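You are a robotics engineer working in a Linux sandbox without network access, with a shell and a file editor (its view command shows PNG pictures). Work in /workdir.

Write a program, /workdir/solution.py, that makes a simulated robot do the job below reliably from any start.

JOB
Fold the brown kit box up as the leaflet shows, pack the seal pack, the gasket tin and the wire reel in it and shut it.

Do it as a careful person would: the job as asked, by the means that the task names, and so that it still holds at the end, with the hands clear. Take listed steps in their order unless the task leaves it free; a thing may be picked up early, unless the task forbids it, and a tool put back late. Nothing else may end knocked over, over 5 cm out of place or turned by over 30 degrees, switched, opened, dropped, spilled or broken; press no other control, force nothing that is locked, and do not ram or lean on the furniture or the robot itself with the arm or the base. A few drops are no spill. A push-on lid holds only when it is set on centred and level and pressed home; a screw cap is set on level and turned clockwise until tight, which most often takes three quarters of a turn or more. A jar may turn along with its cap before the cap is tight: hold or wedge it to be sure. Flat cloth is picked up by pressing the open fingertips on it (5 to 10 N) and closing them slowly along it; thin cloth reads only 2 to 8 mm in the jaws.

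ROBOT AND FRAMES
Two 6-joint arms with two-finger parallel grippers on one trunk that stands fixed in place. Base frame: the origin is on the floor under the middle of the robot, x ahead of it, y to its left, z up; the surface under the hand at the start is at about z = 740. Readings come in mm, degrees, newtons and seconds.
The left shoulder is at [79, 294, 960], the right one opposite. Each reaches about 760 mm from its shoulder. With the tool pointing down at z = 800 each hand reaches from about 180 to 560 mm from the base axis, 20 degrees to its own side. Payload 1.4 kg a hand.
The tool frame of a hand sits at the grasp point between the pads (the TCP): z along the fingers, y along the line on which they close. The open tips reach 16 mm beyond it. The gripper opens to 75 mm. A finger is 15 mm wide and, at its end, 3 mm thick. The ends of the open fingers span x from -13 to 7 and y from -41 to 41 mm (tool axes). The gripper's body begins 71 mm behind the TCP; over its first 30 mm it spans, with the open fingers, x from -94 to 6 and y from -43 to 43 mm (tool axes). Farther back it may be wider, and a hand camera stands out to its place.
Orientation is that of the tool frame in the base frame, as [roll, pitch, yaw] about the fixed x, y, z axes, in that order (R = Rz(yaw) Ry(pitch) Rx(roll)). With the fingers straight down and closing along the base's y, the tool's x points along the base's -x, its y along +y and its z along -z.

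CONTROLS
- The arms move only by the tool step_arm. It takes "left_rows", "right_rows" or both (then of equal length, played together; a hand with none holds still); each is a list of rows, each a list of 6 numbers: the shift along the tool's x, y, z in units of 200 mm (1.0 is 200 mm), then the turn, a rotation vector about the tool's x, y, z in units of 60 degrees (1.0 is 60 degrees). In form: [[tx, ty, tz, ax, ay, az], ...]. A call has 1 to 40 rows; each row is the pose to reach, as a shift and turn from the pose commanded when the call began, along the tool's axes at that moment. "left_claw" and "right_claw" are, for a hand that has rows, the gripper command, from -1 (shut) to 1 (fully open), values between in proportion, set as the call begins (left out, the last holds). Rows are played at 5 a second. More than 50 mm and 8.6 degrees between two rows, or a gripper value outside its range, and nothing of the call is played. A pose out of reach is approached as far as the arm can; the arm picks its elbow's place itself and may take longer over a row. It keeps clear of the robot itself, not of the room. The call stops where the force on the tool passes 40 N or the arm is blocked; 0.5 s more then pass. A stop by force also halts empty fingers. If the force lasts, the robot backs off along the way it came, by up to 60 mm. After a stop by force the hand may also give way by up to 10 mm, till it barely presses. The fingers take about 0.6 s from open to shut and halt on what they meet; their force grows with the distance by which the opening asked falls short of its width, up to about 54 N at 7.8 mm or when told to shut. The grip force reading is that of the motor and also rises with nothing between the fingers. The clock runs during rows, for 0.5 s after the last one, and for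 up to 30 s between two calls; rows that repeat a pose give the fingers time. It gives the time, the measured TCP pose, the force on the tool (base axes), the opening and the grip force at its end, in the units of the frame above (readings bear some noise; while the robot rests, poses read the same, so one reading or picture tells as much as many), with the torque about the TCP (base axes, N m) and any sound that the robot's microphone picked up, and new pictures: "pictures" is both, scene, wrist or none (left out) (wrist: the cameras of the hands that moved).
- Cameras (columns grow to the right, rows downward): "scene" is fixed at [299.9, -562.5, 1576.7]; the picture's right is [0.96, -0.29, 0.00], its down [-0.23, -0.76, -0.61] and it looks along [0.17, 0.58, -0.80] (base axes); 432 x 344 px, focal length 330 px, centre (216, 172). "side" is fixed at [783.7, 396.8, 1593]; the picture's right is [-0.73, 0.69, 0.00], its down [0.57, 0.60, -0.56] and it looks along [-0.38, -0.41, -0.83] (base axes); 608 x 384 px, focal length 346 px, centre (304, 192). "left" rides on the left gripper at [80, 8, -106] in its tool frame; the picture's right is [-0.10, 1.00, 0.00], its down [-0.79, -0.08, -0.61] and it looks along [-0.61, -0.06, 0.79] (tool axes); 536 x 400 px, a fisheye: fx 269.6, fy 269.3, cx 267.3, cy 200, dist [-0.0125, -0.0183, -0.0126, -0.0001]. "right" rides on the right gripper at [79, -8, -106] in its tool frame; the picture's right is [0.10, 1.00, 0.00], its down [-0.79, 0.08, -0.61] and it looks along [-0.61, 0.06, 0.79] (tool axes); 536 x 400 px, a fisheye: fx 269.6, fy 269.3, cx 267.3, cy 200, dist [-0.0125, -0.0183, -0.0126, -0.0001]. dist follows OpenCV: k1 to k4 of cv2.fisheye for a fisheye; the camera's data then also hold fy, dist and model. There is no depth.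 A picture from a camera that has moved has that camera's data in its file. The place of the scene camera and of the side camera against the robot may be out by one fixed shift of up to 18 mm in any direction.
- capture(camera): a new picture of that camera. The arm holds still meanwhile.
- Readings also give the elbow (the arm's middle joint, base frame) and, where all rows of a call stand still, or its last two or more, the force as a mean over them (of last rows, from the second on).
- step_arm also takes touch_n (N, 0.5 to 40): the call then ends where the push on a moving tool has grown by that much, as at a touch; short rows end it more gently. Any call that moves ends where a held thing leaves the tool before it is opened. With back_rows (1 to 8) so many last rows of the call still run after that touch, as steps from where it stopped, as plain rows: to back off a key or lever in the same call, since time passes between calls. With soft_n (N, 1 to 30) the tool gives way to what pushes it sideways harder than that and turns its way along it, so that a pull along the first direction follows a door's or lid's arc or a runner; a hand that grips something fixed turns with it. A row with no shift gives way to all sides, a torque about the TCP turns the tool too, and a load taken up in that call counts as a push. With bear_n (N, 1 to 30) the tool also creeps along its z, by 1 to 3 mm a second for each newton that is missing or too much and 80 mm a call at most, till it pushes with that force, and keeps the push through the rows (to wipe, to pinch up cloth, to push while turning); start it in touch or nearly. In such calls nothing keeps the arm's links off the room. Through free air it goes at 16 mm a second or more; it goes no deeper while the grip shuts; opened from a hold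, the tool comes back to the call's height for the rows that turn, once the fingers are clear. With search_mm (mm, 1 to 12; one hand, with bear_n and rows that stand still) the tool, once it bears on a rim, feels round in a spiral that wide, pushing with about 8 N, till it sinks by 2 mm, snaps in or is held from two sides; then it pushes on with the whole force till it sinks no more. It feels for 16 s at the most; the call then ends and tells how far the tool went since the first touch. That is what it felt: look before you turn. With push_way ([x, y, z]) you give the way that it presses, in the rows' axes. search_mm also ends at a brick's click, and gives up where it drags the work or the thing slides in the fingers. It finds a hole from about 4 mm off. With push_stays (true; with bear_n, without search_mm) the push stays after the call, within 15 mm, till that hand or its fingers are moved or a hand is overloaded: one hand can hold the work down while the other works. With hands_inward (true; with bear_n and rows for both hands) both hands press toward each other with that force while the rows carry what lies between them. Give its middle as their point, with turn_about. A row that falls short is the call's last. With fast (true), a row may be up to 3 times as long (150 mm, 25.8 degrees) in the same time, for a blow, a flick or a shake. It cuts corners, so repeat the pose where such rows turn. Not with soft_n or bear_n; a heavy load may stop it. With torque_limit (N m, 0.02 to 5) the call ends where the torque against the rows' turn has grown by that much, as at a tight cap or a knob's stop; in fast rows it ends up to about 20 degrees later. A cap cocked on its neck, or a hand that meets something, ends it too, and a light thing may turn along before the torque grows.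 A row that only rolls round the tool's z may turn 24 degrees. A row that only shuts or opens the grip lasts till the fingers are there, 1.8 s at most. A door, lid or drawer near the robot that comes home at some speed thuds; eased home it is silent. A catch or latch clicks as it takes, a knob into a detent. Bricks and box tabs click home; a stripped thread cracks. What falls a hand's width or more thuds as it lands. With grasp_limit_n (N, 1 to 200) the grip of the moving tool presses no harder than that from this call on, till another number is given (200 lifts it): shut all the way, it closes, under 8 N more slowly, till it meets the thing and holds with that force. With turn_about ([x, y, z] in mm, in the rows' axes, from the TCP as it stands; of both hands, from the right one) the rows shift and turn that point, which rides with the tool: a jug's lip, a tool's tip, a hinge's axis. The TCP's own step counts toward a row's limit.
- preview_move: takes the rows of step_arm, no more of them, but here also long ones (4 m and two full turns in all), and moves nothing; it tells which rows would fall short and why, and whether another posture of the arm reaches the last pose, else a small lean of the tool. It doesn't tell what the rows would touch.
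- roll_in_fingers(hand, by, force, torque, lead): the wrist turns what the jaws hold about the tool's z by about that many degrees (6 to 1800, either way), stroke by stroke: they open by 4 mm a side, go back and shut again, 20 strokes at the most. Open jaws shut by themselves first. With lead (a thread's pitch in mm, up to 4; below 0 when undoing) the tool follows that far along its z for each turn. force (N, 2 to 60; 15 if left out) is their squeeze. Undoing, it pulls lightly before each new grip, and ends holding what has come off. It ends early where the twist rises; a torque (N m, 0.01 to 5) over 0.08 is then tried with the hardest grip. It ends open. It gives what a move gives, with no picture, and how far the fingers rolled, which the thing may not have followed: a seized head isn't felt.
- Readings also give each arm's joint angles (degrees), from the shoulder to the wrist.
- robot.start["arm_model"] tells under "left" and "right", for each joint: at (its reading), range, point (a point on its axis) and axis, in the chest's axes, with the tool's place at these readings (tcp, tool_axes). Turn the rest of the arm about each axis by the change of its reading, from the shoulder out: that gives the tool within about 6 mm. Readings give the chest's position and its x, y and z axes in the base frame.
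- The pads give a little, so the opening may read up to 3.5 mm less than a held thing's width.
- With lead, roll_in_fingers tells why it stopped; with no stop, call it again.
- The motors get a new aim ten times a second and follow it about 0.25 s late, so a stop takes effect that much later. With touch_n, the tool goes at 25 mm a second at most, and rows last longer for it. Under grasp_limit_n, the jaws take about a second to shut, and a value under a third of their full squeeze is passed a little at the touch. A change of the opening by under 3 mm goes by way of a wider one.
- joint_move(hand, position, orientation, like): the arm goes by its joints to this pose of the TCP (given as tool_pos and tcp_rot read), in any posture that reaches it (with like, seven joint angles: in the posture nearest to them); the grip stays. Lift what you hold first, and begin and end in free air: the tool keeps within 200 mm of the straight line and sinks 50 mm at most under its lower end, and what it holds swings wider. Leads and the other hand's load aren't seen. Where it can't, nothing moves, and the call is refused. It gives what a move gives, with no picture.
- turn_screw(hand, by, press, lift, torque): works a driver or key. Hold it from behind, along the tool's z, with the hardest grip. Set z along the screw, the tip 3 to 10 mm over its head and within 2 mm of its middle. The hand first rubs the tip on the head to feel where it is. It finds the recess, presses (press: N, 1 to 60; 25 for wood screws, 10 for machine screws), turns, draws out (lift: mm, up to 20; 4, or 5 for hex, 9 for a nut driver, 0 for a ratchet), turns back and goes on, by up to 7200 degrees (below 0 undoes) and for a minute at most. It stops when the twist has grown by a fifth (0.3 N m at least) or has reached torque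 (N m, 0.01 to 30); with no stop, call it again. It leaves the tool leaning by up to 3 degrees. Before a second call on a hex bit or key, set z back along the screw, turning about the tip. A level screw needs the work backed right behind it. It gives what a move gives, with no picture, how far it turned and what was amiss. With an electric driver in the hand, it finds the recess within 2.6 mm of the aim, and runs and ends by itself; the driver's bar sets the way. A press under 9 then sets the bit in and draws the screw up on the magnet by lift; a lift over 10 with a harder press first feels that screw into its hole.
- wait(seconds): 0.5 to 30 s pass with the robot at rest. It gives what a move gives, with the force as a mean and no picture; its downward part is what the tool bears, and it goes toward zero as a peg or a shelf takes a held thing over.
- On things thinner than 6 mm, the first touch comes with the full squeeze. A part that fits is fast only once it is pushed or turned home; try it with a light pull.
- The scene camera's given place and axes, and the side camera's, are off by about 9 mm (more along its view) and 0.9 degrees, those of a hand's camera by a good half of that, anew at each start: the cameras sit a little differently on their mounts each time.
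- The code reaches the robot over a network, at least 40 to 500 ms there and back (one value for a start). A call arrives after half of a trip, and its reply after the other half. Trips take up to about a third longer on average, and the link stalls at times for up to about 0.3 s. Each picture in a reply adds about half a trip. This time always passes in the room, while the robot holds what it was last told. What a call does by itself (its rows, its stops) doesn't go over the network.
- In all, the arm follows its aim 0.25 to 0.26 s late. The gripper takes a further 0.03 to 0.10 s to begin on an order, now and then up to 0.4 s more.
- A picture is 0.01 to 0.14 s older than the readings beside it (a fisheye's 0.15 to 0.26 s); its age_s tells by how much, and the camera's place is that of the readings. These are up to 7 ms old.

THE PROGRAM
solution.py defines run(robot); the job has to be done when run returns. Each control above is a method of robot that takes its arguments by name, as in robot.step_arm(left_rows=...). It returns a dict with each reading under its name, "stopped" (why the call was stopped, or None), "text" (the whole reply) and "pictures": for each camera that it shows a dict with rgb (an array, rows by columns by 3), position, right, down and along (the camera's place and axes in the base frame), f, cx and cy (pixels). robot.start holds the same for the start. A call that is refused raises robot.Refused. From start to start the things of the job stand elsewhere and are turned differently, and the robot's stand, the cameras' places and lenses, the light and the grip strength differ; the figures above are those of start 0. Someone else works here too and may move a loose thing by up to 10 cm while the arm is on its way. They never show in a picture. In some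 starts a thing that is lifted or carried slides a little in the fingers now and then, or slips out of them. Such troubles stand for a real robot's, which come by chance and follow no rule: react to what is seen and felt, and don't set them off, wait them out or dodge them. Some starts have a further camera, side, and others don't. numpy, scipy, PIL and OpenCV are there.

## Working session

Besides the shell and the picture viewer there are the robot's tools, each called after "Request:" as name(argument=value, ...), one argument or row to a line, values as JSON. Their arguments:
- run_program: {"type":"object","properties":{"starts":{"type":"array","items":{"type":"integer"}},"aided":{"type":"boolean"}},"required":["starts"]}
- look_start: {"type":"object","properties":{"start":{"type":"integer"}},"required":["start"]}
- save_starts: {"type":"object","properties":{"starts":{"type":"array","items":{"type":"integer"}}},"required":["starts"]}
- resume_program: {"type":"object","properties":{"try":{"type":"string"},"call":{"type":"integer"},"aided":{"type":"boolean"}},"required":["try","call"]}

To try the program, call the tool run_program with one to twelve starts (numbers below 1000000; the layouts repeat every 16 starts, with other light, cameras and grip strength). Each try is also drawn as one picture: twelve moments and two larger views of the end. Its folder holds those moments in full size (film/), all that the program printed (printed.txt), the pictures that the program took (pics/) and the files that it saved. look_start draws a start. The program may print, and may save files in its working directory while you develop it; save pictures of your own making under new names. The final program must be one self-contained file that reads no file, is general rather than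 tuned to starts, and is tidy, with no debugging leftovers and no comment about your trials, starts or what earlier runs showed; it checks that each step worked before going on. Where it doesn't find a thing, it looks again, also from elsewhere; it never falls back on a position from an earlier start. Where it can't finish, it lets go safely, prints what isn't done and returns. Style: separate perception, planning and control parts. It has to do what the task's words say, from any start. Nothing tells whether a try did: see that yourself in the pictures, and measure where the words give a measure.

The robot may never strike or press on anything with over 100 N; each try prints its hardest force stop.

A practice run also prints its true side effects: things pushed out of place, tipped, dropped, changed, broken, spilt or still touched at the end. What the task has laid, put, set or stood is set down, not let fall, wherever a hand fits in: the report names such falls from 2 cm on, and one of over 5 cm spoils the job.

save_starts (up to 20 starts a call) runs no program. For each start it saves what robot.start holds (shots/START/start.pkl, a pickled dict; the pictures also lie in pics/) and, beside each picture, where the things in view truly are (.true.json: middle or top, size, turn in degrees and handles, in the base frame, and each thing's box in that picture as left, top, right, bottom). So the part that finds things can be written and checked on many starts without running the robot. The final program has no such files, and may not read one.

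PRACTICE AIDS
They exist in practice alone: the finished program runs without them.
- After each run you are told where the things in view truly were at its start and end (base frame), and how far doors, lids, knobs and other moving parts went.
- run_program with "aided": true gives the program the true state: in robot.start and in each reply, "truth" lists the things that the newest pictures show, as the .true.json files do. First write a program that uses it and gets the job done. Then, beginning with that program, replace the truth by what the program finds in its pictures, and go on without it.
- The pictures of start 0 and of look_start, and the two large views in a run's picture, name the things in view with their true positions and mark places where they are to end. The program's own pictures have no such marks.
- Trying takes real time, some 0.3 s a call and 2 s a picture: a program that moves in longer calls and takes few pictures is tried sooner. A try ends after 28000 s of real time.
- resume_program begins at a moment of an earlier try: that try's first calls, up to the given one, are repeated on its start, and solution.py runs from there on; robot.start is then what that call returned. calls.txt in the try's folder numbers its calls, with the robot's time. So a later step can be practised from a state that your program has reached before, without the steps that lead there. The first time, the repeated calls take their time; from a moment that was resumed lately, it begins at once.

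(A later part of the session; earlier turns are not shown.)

```bash
cd /workdir; cat src/55_handling* src/60_arms* src/65_eyes* src/50_views*
```

```text
# ---------------------------------------------------------------- planning: making room and handling the items

WORK_AREA = np.array([(u, v, 0) for u, v in mirrored([(70, -385), (112, -350), (155, -300), (170, -150), (170, 185),
                                                      (120, 230), (55, 262)])], float)
SPOTS = dict(zip(ITEMS, ((-33, 24), (42, 30), (15, -36))))
PACKING_ROOM = vec(-75, -70), vec(75, 58)  # clear of where the wings and the flap come down


def work_place(table, y=5):
    """Where the blank is folded: well on the table, and clear of the robot's stand and of the leaflet."""
    farthest = min(table.far_limit(y - 140) - 143, table.far_limit(y + 140) - 143, table.far_limit(y + 45) - 150)
    return table_pose(min(max(425, table.near_limit(y) + 122), farthest), y, 0)


def needed_room(blank, goal):
    """The part of the table that is needed to drag the blank to its goal and to fold it there."""
    outlines = [outline for share in np.linspace(0, 1, 12) for outline in blank_outlines(blank.pose.towards(goal, share))]
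    return Region((Region.inside(outlines).distances < 12) | (Region.inside([goal(WORK_AREA)]).distances == 0))


def parking_spots(item, places, table, needed):
    """Bare spots out of the way for an item, the handiest first."""
    spots, here = Region.GRID[::5, ::5].reshape(-1, 3), places[item].p
    room = np.min([table.not_bare.distance(spots), needed.distance(spots)] +
                  [np.linalg.norm(spots - place.p, axis=1) - radius_of(other) - 10 for other, place in places.items()
                   if other != item], 0) - radius_of(item)
    cost = np.linalg.norm(spots - here, axis=1) + 0.7 * np.abs(spots[:, 0] - 400) - 6 * np.minimum(room, 25)
    return [spots[k] for k in np.argsort(cost) if room[k] > 4]


def hand_for(place):
    return "left" if place.p[1] > -50 else "right"


def is_inside(place, box):
    return bool((np.abs(box.pose.inverse()(place.p)[:2]) < (85, 78)).all())


def is_packed(item, place, box):
    points = (box.pose.inverse() @ place)(outline_of(item))[:, :2]
    return bool(((points > PACKING_ROOM[0]) & (points < PACKING_ROOM[1])).all())


def load_spheres(item, grasp):
    """Spheres in the tool frame that cover a held item."""
    centres = corners_of(item) - 11 * np.sign(corners_of(item)) + item.height / 2 * Z
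    return np.column_stack([grasp.inverse()(centres), np.full(4, 13)])


class Handling:
    """Chooses how a hand takes hold of an item and how it sets it down."""

    ROOMY = 8

    def __init__(self, router, table, hand, item):
        self.router, self.table, self.hand, self.item = router, table, hand, item

    def merit(self, pose, opening):
        """The hand's clearance at a pose, less a penalty for not quite reaching it."""
        kinematics = self.router.kinematics[self.hand]
        joints = kinematics.joints_for(pose)
        centres, radii = self.router.body(self.hand, joints, hand_spheres(opening))
        clutter = np.hypot(self.table.clutter.distance(centres), np.maximum(centres[:, 2] - TABLE_Z - 30, 0)) - radii
        room = min(self.router.room((centres, radii), floor=0), clutter.min(), self.ROOMY)
        return room - np.dot(kinematics.true_pose(joints).gap(pose), (0.5, 1))

    def grasp(self, place, opening):
        """The tool's pose in the frame of the item."""
        options = []
        for lean in (0, 12, -12, 24, -24, 34):
            for yaw in range(0, 360, 20 if is_round(self.item) else 180):
                axes = turn(Z, yaw) @ turn(Y, lean)
                grasp = hand_pose(Pose(), (0, 0, 11), axes @ -Z, axes @ -X, (0, 0, 9))
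                options.append((self.merit(place @ grasp, opening) - 0.15 * abs(lean), grasp))
            merit, grasp = max(options, key=lambda option: option[0])
            if merit > self.ROOMY - 0.15 * abs(lean) - 2:
                break
        return grasp

    def setting(self, targets, grasp, opening):
        """The first of some places for the item at which the hand has room, or else the best."""
        options = []
        for target in targets:
            options.append((self.merit(target @ grasp, opening), target))
            if options[-1][0] > self.ROOMY - 1:
                break
        return max(options, key=lambda option: option[0])[1]

    def stroke(self, place):
        """Two poses between which shut fingers tip over an item that stands on edge, rather away from the table's edge."""
        middle, options = place(self.item.height / 2 * Z), []
        top = middle + (middle[2] - TABLE_Z - 10) * Z
        for way in (place.R[:, 2], -place.R[:, 2]):
            for axes in (turn(Z, yaw) @ turn(Y, lean) for lean in (0, 20, -20) for yaw in range(0, 360, 45)):
                poses = [hand_pose(Pose(), top + distance * way, axes @ -Z, axes @ -X) for distance in (-26, 32)]
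                options.append((min(self.merit(pose, 0) for pose in poses) + way[0] + 20 * axes[2, 2], poses))
        return max(options, key=lambda option: option[0])[1]


# ---------------------------------------------------------------- control: the arms

class Mishap(Exception):
    """A move went wrong; the step may be tried again."""


class Slipped(Mishap):
    """The robot stopped because what the jaws held has left them."""


class Failed(Exception):
    """The job can't be finished."""


class Arms:
    """Moves the tools along true poses, and tells where they are and what the cameras see."""

    def __init__(self, robot):
        self.robot = robot
        self.readings = {name: value for name, value in robot.start.items() if name != "pictures"}
        self.kinematics = {hand: Kinematics(robot.start, hand) for hand in HANDS}
        self.router = Router(self.kinematics)
        self.commanded = {hand: self.read(hand) for hand in HANDS}
        self.loads = dict.fromkeys(HANDS, np.zeros((0, 4)))
        self.adrift = set()
        self.clicks = 0
        for hand, kinematics in self.kinematics.items():
            kinematics.mount = self.read(hand).inverse() @ Camera(robot.start["pictures"][hand]).pose
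            kinematics.tool_in_camera = kinematics.mount.inverse()

    def call(self, control, **arguments):
        reply = getattr(self.robot, control)(**arguments)
        if "left_tool_pos" in reply:
            self.readings = reply
        self.clicks += reply["text"].count("click")
        return reply

    def read(self, hand):
        axes = Rotation.from_euler("xyz", self.readings[hand + "_tcp_rot"], degrees=True).as_matrix()
        return Pose(self.readings[hand + "_tool_pos"], axes)

    def joints(self, hand):
        kinematics = self.kinematics[hand]
        return kinematics.solve(self.read(hand), np.array(self.readings[hand + "_joint angles"])[kinematics.used])[0]

    def tool(self, hand):
        return self.kinematics[hand].true_pose(self.joints(hand))

    def opening(self, hand):
        return self.readings[hand + "_gripper_width"]

    def wait(self, seconds):
        self.call("wait", seconds=seconds)

    def spheres(self):
        """Centres and radii of spheres that cover both arms."""
        bodies = [self.router.body(hand, self.joints(hand), hand_spheres(self.opening(hand))) for hand in HANDS]
        return np.vstack([centres for centres, _ in bodies]), np.concatenate([radii for _, radii in bodies])

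    def follow(self, paths, openings=None, step=30, hold=0, **options):
        """Straight moves through lists of poses, both hands in time with each other."""
        length = max(len(path) for path in paths.values())
        commands = {}
        for hand, path in paths.items():
            kinematics, joints = self.kinematics[hand], self.joints(hand)
            commands[hand] = []
            for pose in path:
                joints = kinematics.joints_for(pose, joints)
                commands[hand].append(kinematics.pushing(joints, pose))
            commands[hand] = commands[hand] or [self.commanded[hand]]
            commands[hand] += commands[hand][-1:] * (max(length, 1) - len(commands[hand]))
        self.play(commands, openings or {}, step, hold, options)

    def steer(self, hand, stops, force, most):
        """Pushes the tips through poses, each with axes for the force, which is adapted to how far the tips lag."""
        for pose, axes in stops:
            for _ in range(3):
                self.follow({hand: [Push(pose, axes @ force)]}, step=8)
                lag = pose(TIP) - self.tool(hand)(TIP)
                force = force + 0.6 * axes.T @ self.kinematics[hand].force_for(self.joints(hand), lag)
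                force *= min(1, most / np.linalg.norm(force))
                if np.linalg.norm(lag) < 6:
                    break

    def travel(self, goals, openings=None, hold=1):
        """Brings hands to poses (None: to rest) along free paths. Jaws close as they set out, and open when they arrive."""
        closing = {hand: width for hand, width in (openings or {}).items() if width < self.opening(hand) + 3}
        opening = {hand: width for hand, width in (openings or {}).items() if hand not in closing}
        now = {hand: self.joints(hand) for hand in HANDS}
        goals = {hand: self.router.rest(hand) if pose is None else self.kinematics[hand].joints_for(pose)
                 for hand, pose in goals.items()}
        spheres = {hand: np.vstack([hand_spheres(closing.get(hand, self.opening(hand))), self.loads[hand]]) for hand in HANDS}
        plan = self.router.plan(now, goals, spheres)
        commands = {hand: [self.kinematics[hand].chain(joints)[0] for joints in plan[hand][1:]] for hand in goals}
        self.play(commands, closing, 48, 0 if opening else hold, {})
        for hand in self.adrift & set(goals):
            self.anchor(hand)
        if opening:
            self.follow(dict.fromkeys(opening, []), opening, hold=max(hold, 2))

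    def anchor(self, hand):
        """Rows count from the last command, which a stop leaves uncertain. This commands a hand's pose outright."""
        pose = self.commanded[hand]
        with suppress(self.robot.Refused):
            self.call("joint_move", hand=hand, position=pose.p.tolist(), like=list(self.readings[hand + "_joint angles"]),
                      orientation=Rotation.from_matrix(pose.R).as_euler("xyz", degrees=True).tolist())
            self.adrift.discard(hand)

    def withdraw(self, hand):
        """Eases a hand where it is, frees what it holds and draws it back."""
        here, width = self.tool(hand), self.opening(hand)
        for path, wider, hold in (([here], 40, 2), ([backed_off(here, 30), backed_off(here, 50).shifted(25 * Z)], 75, 0)):
            with suppress(Mishap):
                self.follow({hand: path}, {hand: min(75, width + wider) if width > 1 else 0}, 15, hold, grasp_limit_n=200)

    def let_go(self):
        """Withdraws both hands, the higher one first."""
        for hand in sorted(HANDS, key=lambda hand: -self.tool(hand).p[2]):
            self.withdraw(hand)

    def play(self, commands, openings, step, hold, options):
        rows = {hand: [] for hand in commands}
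        last = {hand: self.commanded[hand] for hand in commands}
        for poses in zip(*commands.values()):
            poses = dict(zip(commands, poses))
            count = max(math.ceil(max(np.divide(last[hand].gap(poses[hand]), (step, 8.4)))) for hand in poses) or 1
            for hand in poses:
                rows[hand] += [last[hand].towards(poses[hand], (k + 1) / count) for k in range(count)]
            last = poses
        rows = {hand: path + path[-1:] * hold for hand, path in rows.items()}
        for first in range(0, len(next(iter(rows.values()))), 40):
            arguments = dict(options)
            for hand, path in rows.items():
                moves = [self.commanded[hand].inverse() @ pose for pose in path[first:first + 40]]
                arguments[hand + "_rows"] = [np.r_[m.p / 200, to_rotvec(m.R) / 60].tolist() for m in moves]
                if hand in openings:
                    arguments[hand + "_claw"] = float(np.clip(openings[hand] / 37.5 - 1, -1, 1))
            reply = self.call("step_arm", **arguments)
            self.commanded.update({hand: path[first:first + 40][-1] for hand, path in rows.items()})
            short = [hand for hand in HANDS if reply["stopped"] or f"{hand} hand out of reach" in reply["text"]]
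            if short:
                self.commanded.update({hand: self.read(hand) for hand in short})
                self.adrift.update(short)
                raise (Slipped if "left the tool" in reply["text"] else Mishap)(reply["stopped"] or "out of reach")


class Eyes:
    """Takes pictures with the hand cameras, and learns their colours and their true places."""

    def __init__(self, arms):
        self.arms = arms
        self.white = dict.fromkeys(HANDS, (1, 1, 1))
        self.card_tint = dict.fromkeys(HANDS, 0.27)
        self.groups = []

    def shoot(self, hand):
        picture = self.arms.call("capture", camera=hand)["pictures"][hand]
        return Shot(hand, picture, self.arms.kinematics[hand].posture(self.arms.joints(hand)), self.arms.spheres())

    def develop(self, shot):
        pose = self.arms.kinematics[shot.hand].camera_pose(shot.posture)
        camera = Camera(shot.picture, pose, self.white[shot.hand], self.card_tint[shot.hand])
        centres, radii = shot.robot
        apart = np.linalg.norm(centres - pose.p, axis=1) > radii + 25
        camera.robot = centres[apart], radii[apart]
        return camera

    def look(self, hand):
        return self.develop(self.shoot(hand))

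    def tour(self, views):
        """Pictures from a list of views. Each has a pose for both hands, or None for one that is to keep out of the way."""
        shots = []
        for poses in views:
            self.arms.travel(poses, dict.fromkeys(poses, 75), hold=2)
            shots += [self.shoot(hand) for hand, pose in poses.items() if pose]
        return shots

    def learn_colours(self, shots):
        """Balances the cameras' colours, and gives the flat blank as they roughly show it (None if they don't)."""
        for hand in HANDS:
            self.white[hand] = white_of([Camera(shot.picture) for shot in shots if shot.hand == hand])
        blank, match = find_blank([self.develop(shot) for shot in shots])
        for hand in HANDS:
            self.card_tint[hand] = card_tint_of([self.develop(shot) for shot in shots if shot.hand == hand], blank)
        return blank if match > 0.2 else None

    def learn_arms(self, shots, blank):
        """Calibrates the arms on pictures of the flat blank, and gives its place (None if they disagree)."""
        sightings = [s for s in (sight_blank(shot, self.develop(shot), blank) for shot in shots) if s]
        if any(sum(s.hand == hand for s in sightings) < 2 for hand in HANDS):
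            return None
        errors, blank, misfit = calibrate(self.arms.kinematics, self.groups + [sightings])
        if misfit > 2:
            return None
        self.groups.append(sightings)
        for hand, kinematics in self.arms.kinematics.items():
            kinematics.errors = errors[hand]
            cameras = [self.develop(shot) for shot in shots if shot.hand == hand]
            kinematics.tool_in_camera = locate_tool(cameras, kinematics.mount) or kinematics.tool_in_camera
        return blank


# ---------------------------------------------------------------- planning: where the hands go

def hand_pose(frame, place, along, camera_side, point=TIP, force=None):
    """The tool pose that puts a point of the fingers at a place; all is given in a frame."""
    R = tool_axes(along, camera_side)
    pose = frame @ Pose(np.asarray(place, float) - R @ point, R)
    return pose if force is None else Push(pose, frame.R @ force, point)


def view(frame, u, v, z, lean_u, lean_v, swing):
    """A pose for looking; the camera is swung anticlockwise from the robot's side of the hand."""
    return hand_pose(frame, (u, v, z), (lean_u, lean_v, -1), turn(Z, swing) @ -X)


def view_pair(frame, u, v, z, lean_u, lean_v, swing):
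    """Mirrored poses for both hands, leaning inwards and with the cameras swung outwards."""
    return {hand: view(frame, u, m * v, z, lean_u, -m * lean_v, -m * swing) for hand, m in zip(HANDS, (1, -1))}


def survey_views(shift=0):
    """High views that together cover the table."""
    frame = table_pose(400 + shift, -50, 0)
    return [view_pair(frame, *values) for values in
            ((0, 400, 200, 0.1, 0, 90), (20, 200, 190, 0.15, 0.2, 80), (10, 170, 220, 0.45, 0, 0))]


def calibration_views(blank):
    """Varied close views of the flat blank."""
    frame = table_pose(max(blank["x"], 420), blank["y"] - 30, 0)
    return [view_pair(frame, *values) for values in
            ((-40, 120, 130, 0.1, 0.6, 50), (20, 120, 110, 0.4, 0.5, 10), (-80, 130, 110, 0.1, 0.2, -30),
             (-80, 110, 90, -0.1, 0.9, 70), (-50, 150, 160, 0.1, 0.1, 70))]


def box_views(box):
    """Pairs of views from which the box can be measured, the best first."""
    if box["back wall"] + box["lid"] > 100:
        pairs = (((30, 110, 140, 0, -0.5, -80), (-40, -130, 180, 0.15, 0.3, -30)),
                 ((-60, 150, 120, 0.3, -0.7, 0), (-10, -150, 130, 0, 0.5, -20)))
    elif box["back wall"] + box["lid"] > 22:
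        pairs = (((-40, 20, 140, 0.1, -0.6, -50), (-80, -250, 200, 0.3, 0.15, 0)),
                 ((-80, -60, 125, 0.3, -0.6, 10), (20, -250, 240, 0.2, 0.2, 70)))
    else:
        pairs = (((-90, 130, 125, 0.1, -0.4, -20), (30, -130, 120, 0.1, 0.25, 70)),
                 ((20, 130, 130, 0, -0.5, -60), (-80, -160, 110, 0.2, 0.1, -10)))
    frame = table_pose(np.clip(box["x"], 385, 470), box["y"], 0)
    return [{hand: view(frame, *values) for hand, values in zip(HANDS, pair)} for pair in pairs]


def item_view(place):
    """A view from just above an item."""
    x, y = place.p[:2]
    return hand_pose(table_pose(max(x - 15, 300), y, 0), (0, 0, 95), (0.15, 0, -1), Y if y > -50 else -Y)
```

```bash
cd /workdir; cat src/70_folder*; cat dev/e_drop.py; cat dev/rig.py; cat dev/ed.py; cat dev/lib.py
```

```text
# ---------------------------------------------------------------- control: folding

class Folder:
    """The two-handed moves that fold the box. One hand pins it to the table while the other works a crease."""

    LEFT_PIN, RIGHT_PIN = Pin("left", 0, 30, (0.08, -0.45, -1), force=16), Pin("right", -15, -27, (0.13, 0.43, -1), force=20)

    def __init__(self, arms, scene):
        self.arms, self.scene = arms, scene

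    @property
    def box(self):
        return self.scene.box

    def pin(self, pin, start=None, opening=0):
        """Presses the pin down, and brings the other hand to a pose if one is given."""
        frame, goals, openings = self.box.pose, {}, {}
        if start is not None:
            goals, openings = {pin.other: start}, {pin.other: opening}
        self.arms.travel({pin.hand: pin.over(frame, 25), **goals}, {pin.hand: 0, **openings})
        self.arms.follow({pin.hand: [pin.over(frame, 0), pin.pressing(frame)]}, step=10)

    def lifting_off(self, pin):
        """A path that takes the load off a pin where it has come to rest, and then lifts it."""
        contact = pin.over(self.box.pose, 0)
        contact = contact.shifted((self.arms.tool(pin.hand)(TIP) - contact(TIP)) * (1, 1, 0))
        return [contact, contact.shifted(12 * Z), contact.shifted(45 * Z)]

    def unpin(self, pin):
        self.arms.follow({pin.hand: self.lifting_off(pin)}, step=14)

    @contextmanager
    def pinned(self, pin, start, opening):
        self.pin(pin, start, opening)
        try:
            yield pin.other
        except Mishap:
            self.arms.withdraw(pin.other)
        self.unpin(pin)

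    def pinch(self, hand, pose, opening=0):
        self.arms.follow({hand: [pose]}, step=15)
        self.arms.follow({hand: [pose]}, {hand: opening}, hold=4)
        if self.arms.opening(hand) < 0.5 * opening + 1.1:
            raise Mishap("the pinch missed")

    def squeeze(self, left, right, force, hold):
        """Shuts the left jaws on card that gives way. The robot may take that for a slip, and slacken both hands."""
        for _ in range(3):
            with suppress(Slipped):
                return self.arms.follow({"left": [left], "right": [right]}, {"left": 0}, 5, hold, grasp_limit_n=force)

    def release(self, hand, pose, opening=30, distance=50):
        self.arms.follow({hand: [pose]}, {hand: opening}, hold=1)
        self.arms.follow({hand: [backed_off(pose, distance)]})

    def drag(self, goal):
        """Slides the box over the table under two fingertips."""
        pins, start = drag_pins(self.box), self.box.pose
        self.arms.travel({pin.hand: pin.over(start, 25) for pin in pins}, dict.fromkeys(HANDS, 0))
        self.arms.follow({pin.hand: [pin.over(start, 0), pin.pressing(start)] for pin in pins}, step=10, hold=1)
        aims = {pin: goal(start.inverse()(self.arms.tool(pin.hand)(TIP))) for pin in pins}
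        frames = [start.towards(goal, share) for share in np.linspace(0, 1, 2 + int(np.dot(start.gap(goal), (1 / 40, 1 / 8))))]
        paths = {}
        for pin in pins:
            way = goal(pin.place) - start(pin.place)
            friction = 1.9 * way / max(np.linalg.norm(way), 8)
            paths[pin.hand] = [pin.pressing(frame, *(friction @ frame.R)[:2]) for frame in frames]
        for _ in range(4):
            self.arms.follow(paths, step=12, hold=1)
            lags = {pin.hand: (aim - self.arms.tool(pin.hand)(TIP)) * (1, 1, 0) for pin, aim in aims.items()}
            paths = {hand: [Push(path[-1].shifted(lags[hand].clip(-10, 10)), path[-1].force)] for hand, path in paths.items()}
            if np.abs(list(lags.values())).max() < 3:
                break
        self.scene.update(self.box.changed({"x": goal.p[0], "y": goal.p[1], "yaw": 0}))
        self.arms.follow({pin.hand: self.lifting_off(pin) for pin in pins}, step=14)

    def lift_lid(self, attempt):
        """Creases the lid, so that the flap stays off the table."""
        box, arms, push = self.box, self.arms, 7 + attempt % 3
        pin = Pin("left", 0, -10, (0.08, -0.33, -1), Y)
        with self.pinned(pin, astride(box, -333, 20, 10, -38), 75) as hand:
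            arms.follow({hand: [astride(box, -330, 0, 10, -38), astride(box, -329, 0, 10, -38, (0, -3))]}, step=6, hold=1)
            arms.follow({hand: [astride(box, -324, 0, 10, -38, (push, -3))], pin.hand: [pin.pressing(box.pose, 0, -0.4 * push)]},
                        step=8, hold=1)
            arms.follow({hand: [lid_lift(box, 3, push)]}, step=5)
            for angles in ((8,), (14, 20), (28, 36, 40)):
                path = [lid_lift(box, angle, np.interp(angle, (28, 36, 40), (push, 5, 4.5))) for angle in angles]
                arms.follow({hand: path}, step=10)
                if arms.tool(hand).gap(path[-1])[0] > 30:
                    raise Mishap("the finger slipped off the flap")
            arms.follow({hand: [lid_lift(box, 30, 3), astride(box, -345, 70, 30, -38)], pin.hand: [pin.pressing(box.pose)]}, step=25)

    def crease_sides(self, attempt):
        """Takes the lid as a lever and rolls the blank against each side in turn, so that these stay off the table."""
        box, arms, hand = self.box, self.arms, "right"
        pin, way = Pin("left", 0, 5, (0.08, -0.45, -1), Y), way_to_handle(box)
        self.pin(pin, way[0], 75)
        arms.follow({hand: way[1:]}, step=20)
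        self.pinch(hand, way[-1], 1.5)
        arms.follow({hand: [lid_handle(box, angle, 3, 1) for angle in (65, 75, 90)]}, step=25)
        self.unpin(pin)
        for s, lean, top in ((FAR, 14, 48), (NEAR, 38, np.interp(box["x"], (390, 405), (42, 48)))):
            if is_creased(box, s):
                continue
            pin = Pin("left", s * 110, 15, (0.1, -0.55, -1), Y)
            self.pin(pin)
            arms.follow({hand: [lid_lever(box, s, angle, lean, 2.5) for angle in np.linspace(8, top, 6)]}, step=15)
            arms.wait(4)
            arms.follow({hand: [lid_lever(box, s, 36, lean), lid_lever(box, s, 24, lean, -1)]})
            self.unpin(pin)
            arms.follow({hand: [lid_lever(box, s, 12, lean + 12 * s), lid_lever(box, s, 0, lean + 24 * s)]})
        pin = Pin("left", 0, 20, (0.08, -0.5, -1), Y, 14)
        self.pin(pin)
        arms.follow({hand: [lid_handle(box, angle, bend=max(0, 50 - angle)) for angle in (75, 60, 45, 30, 15, 5, -2)]})
        arms.wait(2)
        self.release(hand, lid_handle(box, 12, bend=30), 40)
        self.unpin(pin)

    def raise_side(self, s, attempt):
        box, arms, sweep = self.box, self.arms, SideSweep(self.box, s)
        pin = Pin("right", -55 if s == FAR else 20, -22, (0.1, 0.72, -1), force=20)
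        with self.pinned(pin, sweep.outside(142, 27, 45), sweep.OPENING) as hand:
            arms.follow({hand: [sweep.outside(142, 27, 5)]}, step=10, hold=1)
            arms.follow({hand: [sweep.lifting(22)], pin.hand: [pin.pressing(box.pose, 2 * s)]}, step=8)
            arms.follow({hand: [sweep.lifting(angle) for angle in (30, 40, 52, 65, 78, 90)]}, step=8)
            arms.steer(hand, [sweep.folding(angle) for angle in (95, 105, 115, 125, 135, 142, 148)], vec(4, 0, 0), 8)
            arms.wait(30)
            arms.follow({hand: [sweep.folding(angle, 4)[0] for angle in (130, 110)] +
                               [sweep.outside(100, 35, 45), sweep.outside(100, 55, 80)]}, step=20)

    def fold_ear(self, s, t, attempt):
        box, arms = self.box, self.arms
        pin = Pin("right" if t == FRONT else "left", 0, -t * 102, (0.1, t * 0.5, -1), force=14)
        now, top = max(box[ear(s, t)], 0 if s == FAR else 14), 150 if t == FRONT else 157
        with self.pinned(pin, ear_grip(box, s, t, now).shifted(45 * Z), 45 if now < 45 else 30) as hand:
            self.pinch(hand, ear_grip(box, s, t, now))
            arms.follow({hand: [ear_grip(box, s, t, angle) for angle in np.linspace(now, top, 8)[1:]]}, step=13)
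            arms.wait(5 if t == FRONT else 8)
            arms.follow({hand: [ear_grip(box, s, t, angle) for angle in (120, 100, 88)]}, step=20)
            self.release(hand, ear_grip(box, s, t, 88))

    def crease_front(self, attempt):
        """Tips the box against its pinned front wall, so that this stays off the table."""
        box, arms = self.box, self.arms
        with self.pinned(Pin("left", 0, 110, (0.08, -0.6, -1)), tipping_grip(box, 0).shifted(45 * Z), 40) as hand:
            self.pinch(hand, tipping_grip(box, 0), 1.5)
            arms.follow({hand: [tipping_grip(box, angle, 1.5) for angle in (5, 12, 20, 28, 35, 42)]}, step=12)
            arms.wait(4)
            arms.follow({hand: [tipping_grip(box, 24), tipping_grip(box, 12), tipping_grip(box, 0, -2)]}, step=15)
            self.release(hand, tipping_grip(box, 0), 40)

    def raise_front(self, attempt):
        box, arms = self.box, self.arms
        with self.pinned(self.RIGHT_PIN, astride(box, 200, 40, -30, 25), 50) as hand:
            arms.follow({hand: [astride(box, 198, 3, -35, 25)]}, step=6, hold=1)
            arms.follow({hand: [astride(box, 172, 3, -40, 25, (-1, 0))] +
                               [front_lift(box, *stop) for stop in ((20, 1.5), (45, 1.5), (70, 1.8), (88, 2))]}, step=12)
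            arms.steer(hand, [front_fold(box, angle) for angle in (110, 130, 150, 170, 190)], vec(3.5, 0, 0), 7)
            arms.wait(4)
            arms.follow({hand: [front_fold(box, angle)[0] for angle in (160, 130, 100)] +
                               [astride(box, 135, 100, -20, 25), astride(box, 150, 130, -20, 25)]}, step=20)

    def lock_front(self, attempt):
        """Rolls the inner wall in and holds it to the front wall, while the other hand presses its tabs home."""
        box, arms, strokes, clamped = self.box, self.arms, wall_roll(self.box), False
        opening, path = strokes[0]
        with self.pinned(self.RIGHT_PIN, path[0], opening) as hand:
            for opening, path in strokes:
                arms.follow({hand: path}, {hand: opening}, step=8, hold=1)
            self.free_ears(path[-1])
            self.clamp_front()
            clamped = True
        if clamped:
            self.press_tabs()
            arms.follow({hand: [on_front(box, 78, 17)], "right": []}, {hand: 70}, hold=2, grasp_limit_n=200)
            arms.follow({hand: [on_front(box, 78, 80)]})

    def free_ears(self, goal):
        """While the inner wall rests on an ear, the left hand pumps it up and down, which lets the ear slide out."""
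        for rounds_left in range(7, -1, -1):
            here = self.arms.tool("left")
            if here(TIP)[2] < TABLE_Z + 35:
                return
            if not rounds_left:
                raise Mishap("an ear holds the inner wall up")
            self.arms.follow({"left": [Push(here.shifted(7 * Z), -2.5 * Z), Push(here.shifted(-4 * Z), -5 * Z)] * 4}, step=6)
            self.arms.follow({"left": [goal]}, step=8, hold=2)

    def clamp_front(self):
        """Squeezes the inner wall against the front wall, taking a new hold if it sticks."""
        box, arms, pin = self.box, self.arms, self.RIGHT_PIN.pressing(self.box.pose)
        for _ in range(3):
            self.squeeze(on_front(box, 78, 17, force=(0, -4)), pin, 20, 7)
            self.squeeze(on_front(box, 78, 17, force=(0, -1.5)), pin, 200, 3)
            if arms.opening("left") <= 11:
                return self.squeeze(on_front(box, 78, 17), pin, 8, 3)
            arms.follow({"left": [on_front(box, 78, 15, force=(0, -2))]}, {"left": arms.opening("left") + 12}, hold=3)
        raise Mishap("the inner wall does not lie against the front wall")

    def press_tabs(self):
        """Presses on the wall top. Tabs that sit beside their slots are let back, and then slid across under the press."""
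        box, arms = self.box, self.arms
        way_in = [over_front(box, 10, 72, tilt=52), over_front(box, 55, 74), over_front(box, 88, 70), over_front(box, 88, 60)]
        grip = partial(on_front, box, 78, 19)
        arms.follow({"right": way_in}, step=20)
        for press, slide in ((8, 5), (12, 10), (14, 15), (14, 20)) + ((7, 0), (12, 10), (14, 17), (14, 26)) * 3:
            if self.tabs_home():
                break
            pressing = over_front(box, 88, 57, press)
            if slide:
                arms.follow({"right": [pressing], "left": [grip(force=(0, -slide))]}, step=10, hold=3)
            else:
                arms.follow({"right": way_in[-1:], "left": [grip()]}, step=10, hold=1)
                arms.follow({"left": [grip()]}, {"left": 14}, hold=3, grasp_limit_n=200)
                arms.follow({"right": [pressing]}, step=10, hold=1)
                self.squeeze(grip(), pressing, 14, 8)
        arms.follow({"right": way_in[::-1], "left": [grip()]}, step=20)

    def tabs_home(self):
        return self.arms.clicks >= 2

    def raise_back(self, attempt):
        box, arms = self.box, self.arms
        grip = flap_grip(box, box["back wall"], box["lid"] + 3, box["flap"] + 8, -20)
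        with self.pinned(self.LEFT_PIN, backed_off(grip, 45), 40) as hand:
            self.pinch(hand, grip, 1.5)
            arms.follow({hand: [flap_grip(box, wall, 14, flap, -20) for wall, flap in
                                ((15, 20), (30, 10), (45, 5), (60, 0), (75, 0), (90, -8))]}, step=20)
            arms.wait(4)
            arms.follow({hand: [flap_grip(box, wall, 14, 0, -20) for wall in (70, 55, 45)]}, step=20)
            self.release(hand, flap_grip(box, 45, 14, 0, -20), 40, 60)

    def fold_wing(self, s, attempt):
        """Pinches a wing and folds it as far over as the hand can turn."""
        box, arms = self.box, self.arms
        flipped = s == FAR and box[wing(s)] > 60
        now, top = max(box[wing(s)], 0 if s == FAR else 30), 145 if s == FAR and not flipped else 158
        grip = partial(wing_grip, box, s, flipped=flipped)
        entry = wing_entry(box, s, now, flipped)
        with self.pinned(self.LEFT_PIN, backed_off(entry, 70), 45 if now < 60 else 36) as hand:
            arms.follow({hand: [entry]}, step=15)
            arms.follow({hand: [entry]}, {hand: 16}, hold=1)
            self.pinch(hand, grip(now))
            arms.follow({hand: [grip(angle) for angle in np.linspace(now, top, 8)[1:]]}, step=13)
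            arms.wait(8)
            arms.follow({hand: [grip(angle) for angle in (125, 108, 94)]}, step=20)
            self.release(hand, grip(92), 30, 70)

    def fold_flap(self, attempt):
        """Folds the flap only so far that it will press against the front wall and hold the lid shut."""
        box, arms = self.box, self.arms
        wall, lid = box["back wall"], box["lid"]
        grip = flap_grip(box, wall, lid, box["flap"], -44)
        with self.pinned(self.LEFT_PIN, backed_off(grip, 50), 45) as hand:
            self.pinch(hand, grip)
            stops = ((wall, lid, max(25, box["flap"])), (10, 16, 55), (8, 14, 80), (8, 14, 115), (8, 14, 85), (10, 18, 60))
            arms.follow({hand: [flap_grip(box, *stop, -44) for stop in stops]}, step=20)
            self.release(hand, flap_grip(box, 10, 18, 60, -44))
< truncated lines 262-288 >
...         raise Mishap("the finger does not hold the back wall upright")

    def on_lid(self):
        """Where the upper fingertip of the right hand is in the box frame."""
        return self.box.pose.inverse()(self.arms.tool("right")(jaw(LID_OPENING / 2)))

    def lower_lid(self):
        """Lowers the lid until the wings are inside, and lets the creases set."""
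        box, arms = self.box, self.arms
        arms.follow({"right": [lid_press(box, slope, (4, -press)) for slope, press in ((48, 1.5), (36, 2.5), (24, 3))]}, step=8, hold=2)
        if self.on_lid()[2] > 86:
            raise Mishap("the lid does not come down")
        arms.wait(5)
        arms.follow({"right": [lid_press(box, 23, (1, -2))]}, step=8, hold=1)

    def tuck_flap(self, origin):
        """The left hand folds the flap and holds it clear of the front wall until the right has pressed the lid down.

        The box slides meanwhile; the right fingertip on the lid tells by how far, counted from its origin.
        """
        box, arms = self.box, self.arms

        def guide(v, force):
            return flap_guide(box, v + np.clip(self.on_lid()[1] - origin, 0, 25), force)

        for v, push in ((80, 2.5), (60, 3)):
            arms.follow({"left": [guide(v, (-push, 0))], "right": [lid_press(box, 22, (push - 0.5, -2.5))]}, step=6)
        for press, push in ((6, 3), (9, 3), (12, 3), (15, 3), (18, 2.4), (21, 1.8)):
            arms.follow({"left": [guide(61, (-push, 2))], "right": [lid_press(box, 14, (2.5, -press))]}, step=5, hold=1)
            if self.on_lid()[2] < 60:
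                break
        else:
            raise Mishap("the flap does not go in")
        arms.follow({"left": [guide(76, (0, 1)).shifted(5 * Z), guide(100, None).shifted(25 * Z)],
                     "right": [lid_press(box, 4, (1, -10))]}, step=12)
        arms.follow({"right": [lid_press(box, 0, (0, -9))]}, step=6, hold=3)
        arms.follow({"right": [lid_press(box, 0, (0, 0), v).shifted(z * Z) for v, z in ((-80, 0), (-86, 30), (-120, 90))]}, step=12)
DROP=[None]
_play=Arms.play
def play(s,commands,openings,step,hold,options):
    h=next(iter(commands))
    if DROP[0] is None or step!=48 or not len(s.loads[h]): return _play(s,commands,openings,step,hold,options)
    rng,B=DROP[0]; DROP[0]=None; P=[s.commanded[h]]+commands[h]; d=s.tool(h).p-s.read(h).p; c=[]
    for k in range(len(P)-1):
        for t in np.arange(0,1,.05):
            p=P[k].towards(P[k+1],t); u,v,z=B.inverse()(p.p+d)
            if abs(max(abs(u)-86,v-80))<20: c.append((k,p,vec(u,v,z)))
    if not c: return _play(s,commands,openings,step,hold,options)
    k,p,uvz=c[rng.integers(len(c))]; say('DROP at',uvz)
    _play(s,{h:P[1:k+1]+[p]},{},step,0,{}); _play(s,{h:[p]},{h:75},step,2,{})
    raise Mishap('dropped')
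def experiment(job):
    A=job.arms; S=job.scene; r=A.robot; out=[]; rng=np.random.default_rng(int(abs(S.box['x'])*1000)); good=True
    for item in ITEMS:
        home=S.places[item]
        for n in range(3):
            yaws=range(0,360,20 if is_round(item) else 180); DROP[0]=rng,S.box.pose
            with suppress(Mishap): job.packer.move(item,[S.box.pose@Pose((*SPOTS[item],CARD),turn(Z,y)) for y in yaws],72)
            DROP[0]=None; k=len(LOG); S.inspect(job.attitude()); r.capture(camera='scene')
            T=S.box.pose@Box(r.box()).pose.inverse(); t=r.truth[item.name]; p=T(vec(*t['centre'])); hand=hand_for(Pose(p))
            S.eyes.tour([{hand:item_view(Pose(p)),other_hand(hand):None}]); t=r.truth[item.name]; p=T(vec(*t['centre']))
            up=t.get('tilt',0)<8 or item.name=='wire reel' and t['tilt']>172
            if not up: S.eyes.tour(survey_views()[1:])
            say('LANDED',item.name,S.box.pose.inverse()(p),'tilt',t.get('tilt',0),'fresh',t['call']==r.calls or not up)
            out.append((item.name,p,t,LOG[k:],S.box,dict(S.places))); open('out.pkl','wb').write(dumps((out,S.table)))
            S.places[item]=table_pose(p[0],p[1],0); S.update()
            if not up: good=False; break
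            S.locate(item)
            if n<2:
                with suppress(Mishap): job.packer.move(item,[Pose(home.p,turn(Z,y)@home.R) for y in range(0,360,30)],72)
                S.locate(item)
    if not good: raise Failed('tumbled')
def run(robot):
    steps=Job.steps
    Job.steps=lambda s: steps(s)[:11]+[('exp',lambda: experiment(s))]+steps(s)[11:]
    dev_run(robot)


import pickle, time, base64, io, sys, zlib
np.set_printoptions(precision=1, suppress=True, linewidth=170)
TN={'right side':'near side','left side':'far side','right front ear':'near front ear','left front ear':'far front ear','right back ear':'near back ear','left back ear':'far back ear','front wall':'front wall','wall top':'wall top','inner wall':'inner wall','back wall':'back wall','lid':'lid','lid flap':'flap','right lid wing':'near wing','left lid wing':'far wing'}
AB=dict(zip(TN.values(),'nS fS nFE fFE nBE fBE FW WT IW BW LID FL nW fW'.split()))
def say(*a,**k):
    if DEV[0]:
        with open('dev.txt','a') as f: print(*a,file=f,**k)
    else: print(*a,**k)
DEV=[False]
class _P(pickle.Pickler):
    def persistent_id(s,o):
        if isinstance(o,Proxy): return 'ROBOT'
        return o.__name__ if isinstance(o,(type,type(vec))) and globals().get(o.__name__) is o and o.__module__==Pose.__module__ else None
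class _U(pickle.Unpickler):
    def persistent_load(s,p): return s.robot if p=='ROBOT' else globals()[p]
def dumps(o): b=io.BytesIO(); _P(b).dump(o); return b.getvalue()
def loads(b,robot=None): u=_U(io.BytesIO(b)); u.robot=robot; return u.load()
Item.__module__=Shot.__module__=Sighting.__module__=Pose.__module__
class Proxy:
    """counts calls, keeps truth, prints odd reply lines"""
    def __init__(s,robot,calls=0): s.robot=robot; s.start=robot.start; s.Refused=robot.Refused; s.calls=calls; s.truth={}; s.clock=0; s.note(robot.start)
    def note(s,rep):
        s.clock=rep.get('clock',s.clock)
        for t in rep.get('truth') or []: s.truth[t['name']]=dict(t,call=s.calls)
    def __getattr__(s,control):
        def call(**kw):
            rep=getattr(s.robot,control)(**kw); s.calls+=1; s.note(rep)
            if control!='capture':
                extra=[l[:110] for l in rep['text'].split('\n') if not l.startswith(('left_','right_','chest','clock','left joints','right joints','stops so far','hardest press'))]
                if extra: say('  #',s.calls,extra)
            return rep
        return call
    def box(s,since=0):
        b=s.truth.get('brown kit box')
        if not b: return {}
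        v=dict(x=b['centre'][0],y=b['centre'][1],yaw=b['yaw']%360-180)
        v.update({n:s.truth['brown kit box '+k]['now'] for k,n in TN.items() if s.truth.get('brown kit box '+k,{'call':-1})['call']>=since})
        return v
LOG=[]
_shoot=Eyes.shoot
def shoot(s,hand):
    shot=_shoot(s,hand); r=s.arms.robot
    LOG.append(dict(call=r.calls,shot=shot,truth=dict(r.truth),box=r.box(),pose=s.arms.kinematics[hand].camera_pose(shot.posture),white=s.white[hand],tint=s.card_tint[hand],tool=s.arms.tool(hand))); return shot
Eyes.shoot=shoot
_cal=calibrate
def calibrate(k,g):
    r=_cal(k,g); say('calib',[len(x) for x in g],'misfit %.2f'%r[2]); return r
def dump(): open('log.pkl','wb').write(dumps(LOG))
def xyy(b): return vec(b['x'],b['y'],b['yaw'])

INS=[]; FITS=[]
_ins=Scene.inspect; _fit=Fit.__init__
def fit_init(s,*a,**k): _fit(s,*a,**k); FITS.append(s)
Fit.__init__=fit_init
def inspect(s,expected=None,done=None):
    r=s.arms.robot; n=len(LOG); before=s.box; c=r.calls; FITS.clear()
    try: _ins(s,expected,done)
    finally:
        T=r.box(c); q=[f.quality for f in FITS if f.box is s.box]
        INS.append(dict(shots=list(range(n,len(LOG))),before=before,expected=expected or {},fixed=s.fixed,box=s.box,truth=r.box()))
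        show=[k for k in Box.NAMES[3:] if k in (expected or {}) or k in T and abs(T[k]-s.box[k])>3.5]
        say(f'[{r.calls}] t{r.clock:.0f} n{len(LOG)-n} q%.2f'%(q[0] if q else -max(f.quality for f in FITS)),'at %.0f,%.0f,%.1f'%tuple(xyy(s.box)),
            'err %.1f,%.1f,%.1f'%tuple(xyy(s.box)-xyy(r.box())) if T else '',' '.join(f"{AB[k]}={s.box[k]:.0f}/{T.get(k,np.nan):.0f}" for k in show))
Scene.inspect=inspect
_loc=Scene.locate
def locate(s,item):
    n=len(LOG); c=_loc(s,item); t=s.arms.robot.truth.get(item.name)
    say(f'[{s.arms.robot.calls}] n{len(LOG)-n}',item.name,s.places[item].p[:2],'true',t and vec(*t['centre'])); return c
Scene.locate=locate
_mi=Mishap.__init__
def mi(s,*a):
    _mi(s,*a); f=sys._getframe(1); ch=[]
    while f and len(ch)<4: ch.append(f'{f.f_code.co_name}:{f.f_lineno}'); f=f.f_back
    say('  MISHAP',a,ch)
Mishap.__init__=mi
def dump(): open('log.pkl','wb').write(dumps(LOG)); open('ins.pkl','wb').write(dumps(INS))
def dev_run(robot,last=99,hook=None):
    import traceback
    DEV[0]=True; r=Proxy(robot); k=0; t0=time.time()
    if 'STATE' in globals():
        job,k,r.calls,r.truth=loads(STATE,r)
        for o,d in DEFAULTS(job):
            for n,v in d.items(): vars(o).setdefault(n,v)
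    else: job=Job(r)
    try:
        JOB[:]=job,k
        if hook: hook(job)
        for k,(name,step) in list(enumerate(job.steps()))[k:last+1]:
            JOB[:]=job,k; save(f'state_{k}'); say(f'== {k} {name} call {r.calls} real {time.time()-t0:.0f}'); step()
        else: k+=1; JOB[:]=job,k; save(f'state_{k}')
    except Exception as e:
        say(traceback.format_exc()[-900:] if not isinstance(e,Failed) else ('FAILED',e))
    say(f'== end {k} call {r.calls} clock {r.clock:.0f} real {time.time()-t0:.0f}'); print('reached',k); dump()
_anchor=Arms.anchor
def anchor(s,h):
    g=s.read(h).gap(s.commanded[h]); _anchor(s,h); say('  anchor',h,vec(*g),vec(*s.read(h).gap(s.commanded[h])),h in s.adrift)
Arms.anchor=anchor
_travel=Arms.travel
def travel(s,goals,*a,**k):
    _travel(s,goals,*a,**k)
    for h in goals:
        g=s.read(h).gap(s.commanded[h])
        if g[0]>8 or g[1]>4: say('  GAP',s.robot.calls,h,vec(*g))
Arms.travel=travel
TR=[]; DIGITS=[0]
def trace(job,names,cam='scene',split=False):
    A=job.arms; r=A.robot; orig=A.follow; first=[]
    def snap(tag):
        c=r.calls; pic=r.capture(camera=cam)['pictures'][cam]['rgb']; T=r.box(c+1); TR.append(pic); B=job.scene.box.pose.inverse()
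        if not first: first.append(xyy(r.box()))
        say(f'  T{len(TR)-1} [{c}] {tag}',' '.join(f"{AB[n]}{T[n]:.{DIGITS[0]}f}" for n in names if n in T),"d",xyy(r.box())-first[0],'z%.0f'%(r.truth['brown kit box']['centre'][2]-741),
            *([JOB[0].folder.on_lid()[1:].round()] if "lid" in names else []),*[f"{h[0].upper()} {B(A.tool(h)(TIP)).round()} w{A.opening(h):.0f} F{np.round(A.readings[h+'_contact_force'])}" for h in HANDS if B(A.tool(h)(TIP))[2]<160])
        open('trace.pkl','wb').write(dumps(TR))
    def follow(paths,openings=None,step=30,hold=0,**o):
        n=max(len(p) for p in paths.values()); tag=sys._getframe(1).f_code.co_name
        if tag in ('travel','withdraw','pin','unpin'): return orig(paths,openings,step,hold,**o)
        for k in range(n if split and n else 1):
            try: orig({h:p[k:k+1] for h,p in paths.items()} if split else paths,openings,step,hold if not split or k>=n-1 else 0,**o)
            finally: snap(tag)
    A.follow=follow
_ins2=Scene.inspect
def inspect2(s,*a,**k):
    _ins2(s,*a,**k)
    if JOB: save(f'at_{s.arms.robot.calls}')
def save(name):
    A=JOB[0].arms; r=A.robot; f=vars(A).pop('follow',None); open(name+'.pkl','wb').write(dumps((*JOB,r.calls,r.truth)))
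    if f: A.follow=f
Scene.inspect=inspect2; JOB=[]
def DEFAULTS(job): return []
def traced(method,names,cam='scene',split=False,times=1):
    f=getattr(Folder,method); n=[0]
    def g(s,*a):
        n[0]+=1
        if n[0]<=times: trace(JOB[0],names,cam,split)
        try: return f(s,*a)
        finally: vars(s.arms).pop('follow',None)
    setattr(Folder,method,g)
def sub(p,a,b,n=1):
    p='/workdir/'+p; s=open(p).read(); assert s.count(a)>=1,(p,a); open(p,'w').write(s.replace(a,b) if n==0 else s.replace(a,b,n))
def between(p,a,b,new):
    p='/workdir/'+p; s=open(p).read(); i=s.index(a); j=s.index(b,i) if b else len(s); open(p,'w').write(s[:i]+new+s[j:])
import glob
for f in sorted(glob.glob('/workdir/src/*.py'))+['/workdir/dev/rig.py']: exec(compile(open(f).read(),f,'exec'))
def start(i): return pickle.load(open(f'/workdir/shots/{i}/start.pkl','rb'))
KIN={h:Kinematics(start(12),h) for h in HANDS}; BOX=table_pose(430,20,0)
RT=Router(KIN)
def arm(h,T,w,B,q=None):
    k=KIN[h]; P=Push(B@T,B.R@T.force,T.point); q=k.joints_for(P,q); qc=q+k.strain(q,P); sp=hand_spheres(w)
    return q,RT.body(h,q,sp),RT.body(h,qc,sp)
def apart(L,R,B=BOX,wl=0,wr=0):
    a=arm('left',L,wl,B); b=arm('right',R,wr,B); return round(RT.apart(a[1],b[1])),round(RT.apart(a[2],b[2]))
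def room(h,T,w,B,ang=None,fingers=False):
    q,b,bc=arm(h,T,w,B); RT.blocks=[]
    if ang is not None: RT.avoid(Box(dict(ang,x=B.p[0],y=B.p[1],yaw=to_rotvec(B.R)[2])),None,{})
    sp=hand_spheres(w); keep=np.r_[(sp[:,2]<-50)|fingers,np.ones(10,bool)]
    stand=(distance_to_block(bc[0],*RT.STAND)-bc[1]).min()
    return round(RT.room((b[0][keep],b[1][keep]))),round(stand),round((B@T).gap(KIN[h].chain(q)[0])[1])
import json
def truth(i):
    T={}
    for f in glob.glob(f'/workdir/shots/{i}/**/*.true.json',recursive=True):
        d=json.load(open(f)); d=d if isinstance(d,list) else d['things']
        for t in d: T[t['name']]=t
    return T
def show(ims,cols,name='a'):
    from PIL import Image
    ims=[Image.fromarray(np.clip(i if i.ndim==3 else np.dstack([i]*3),0,255).astype(np.uint8)) for i in ims]
    W=max(i.width for i in ims); H=max(i.height for i in ims); M=Image.new('RGB',(W*cols,H*((len(ims)+cols-1)//cols)))
    for k,im in enumerate(ims): M.paste(im,(k%cols*W,k//cols*H))
    M.save(f'/workdir/v/{name}.png')
def log(run): return pickle.load(open(glob.glob(f'/workdir/runs/{run}_*/log.pkl')[0],'rb'))
def draw(cam,box,eye=None,reach=3):
    im=np.clip(cam.rgb,0,255).astype(np.uint8).copy(); c=Contour(cam,box,eye or cam.pose); o=c.offsets(cam,reach)
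    for p,a,k in zip(c.pixels,c.contrast!=0,o):
        cv2.circle(im,(int(round(p[0]*4)),int(round(p[1]*4))),4,((0,80,255) if a else (0,200,0)) if abs(k)<1.6 else (255,0,0),-1,cv2.LINE_AA,2)
    return im
def cardim(cam): return np.dstack([(cam.card+1)*127]*2+[np.where(cam.clear>0,(cam.card+1)*127,120)])
def rd(run,name='log'): return loads(open(f'/workdir/runs/{run}/{name}.pkl','rb').read())
def cam_of(e,eyes=None):
    if eyes: return eyes.develop(e['shot'])
    c=Camera(e['shot'].picture,e['pose'],e['white'],e['tint']); ce,ra=e['shot'].robot; k=np.linalg.norm(ce-c.pose.p,axis=1)>ra+25; c.robot=ce[k],ra[k]; return c
def true_to_mine(run):
    eyes=rd(run,'state_b'); L=rd(run); e,b,m=_cal(eyes.arms.kinematics,eyes.groups); return eyes,L,b.pose@Box(L[-1]['box']).pose.inverse()
def ins_cams(run,cache={}):
    if run not in cache: cache[run]=rd(run),rd(run,'ins')
    L,I=cache[run]; return [(i,[cam_of(L[k]) for k in i['shots']],L[i['shots'][-1]]['call']) for i in I]
```

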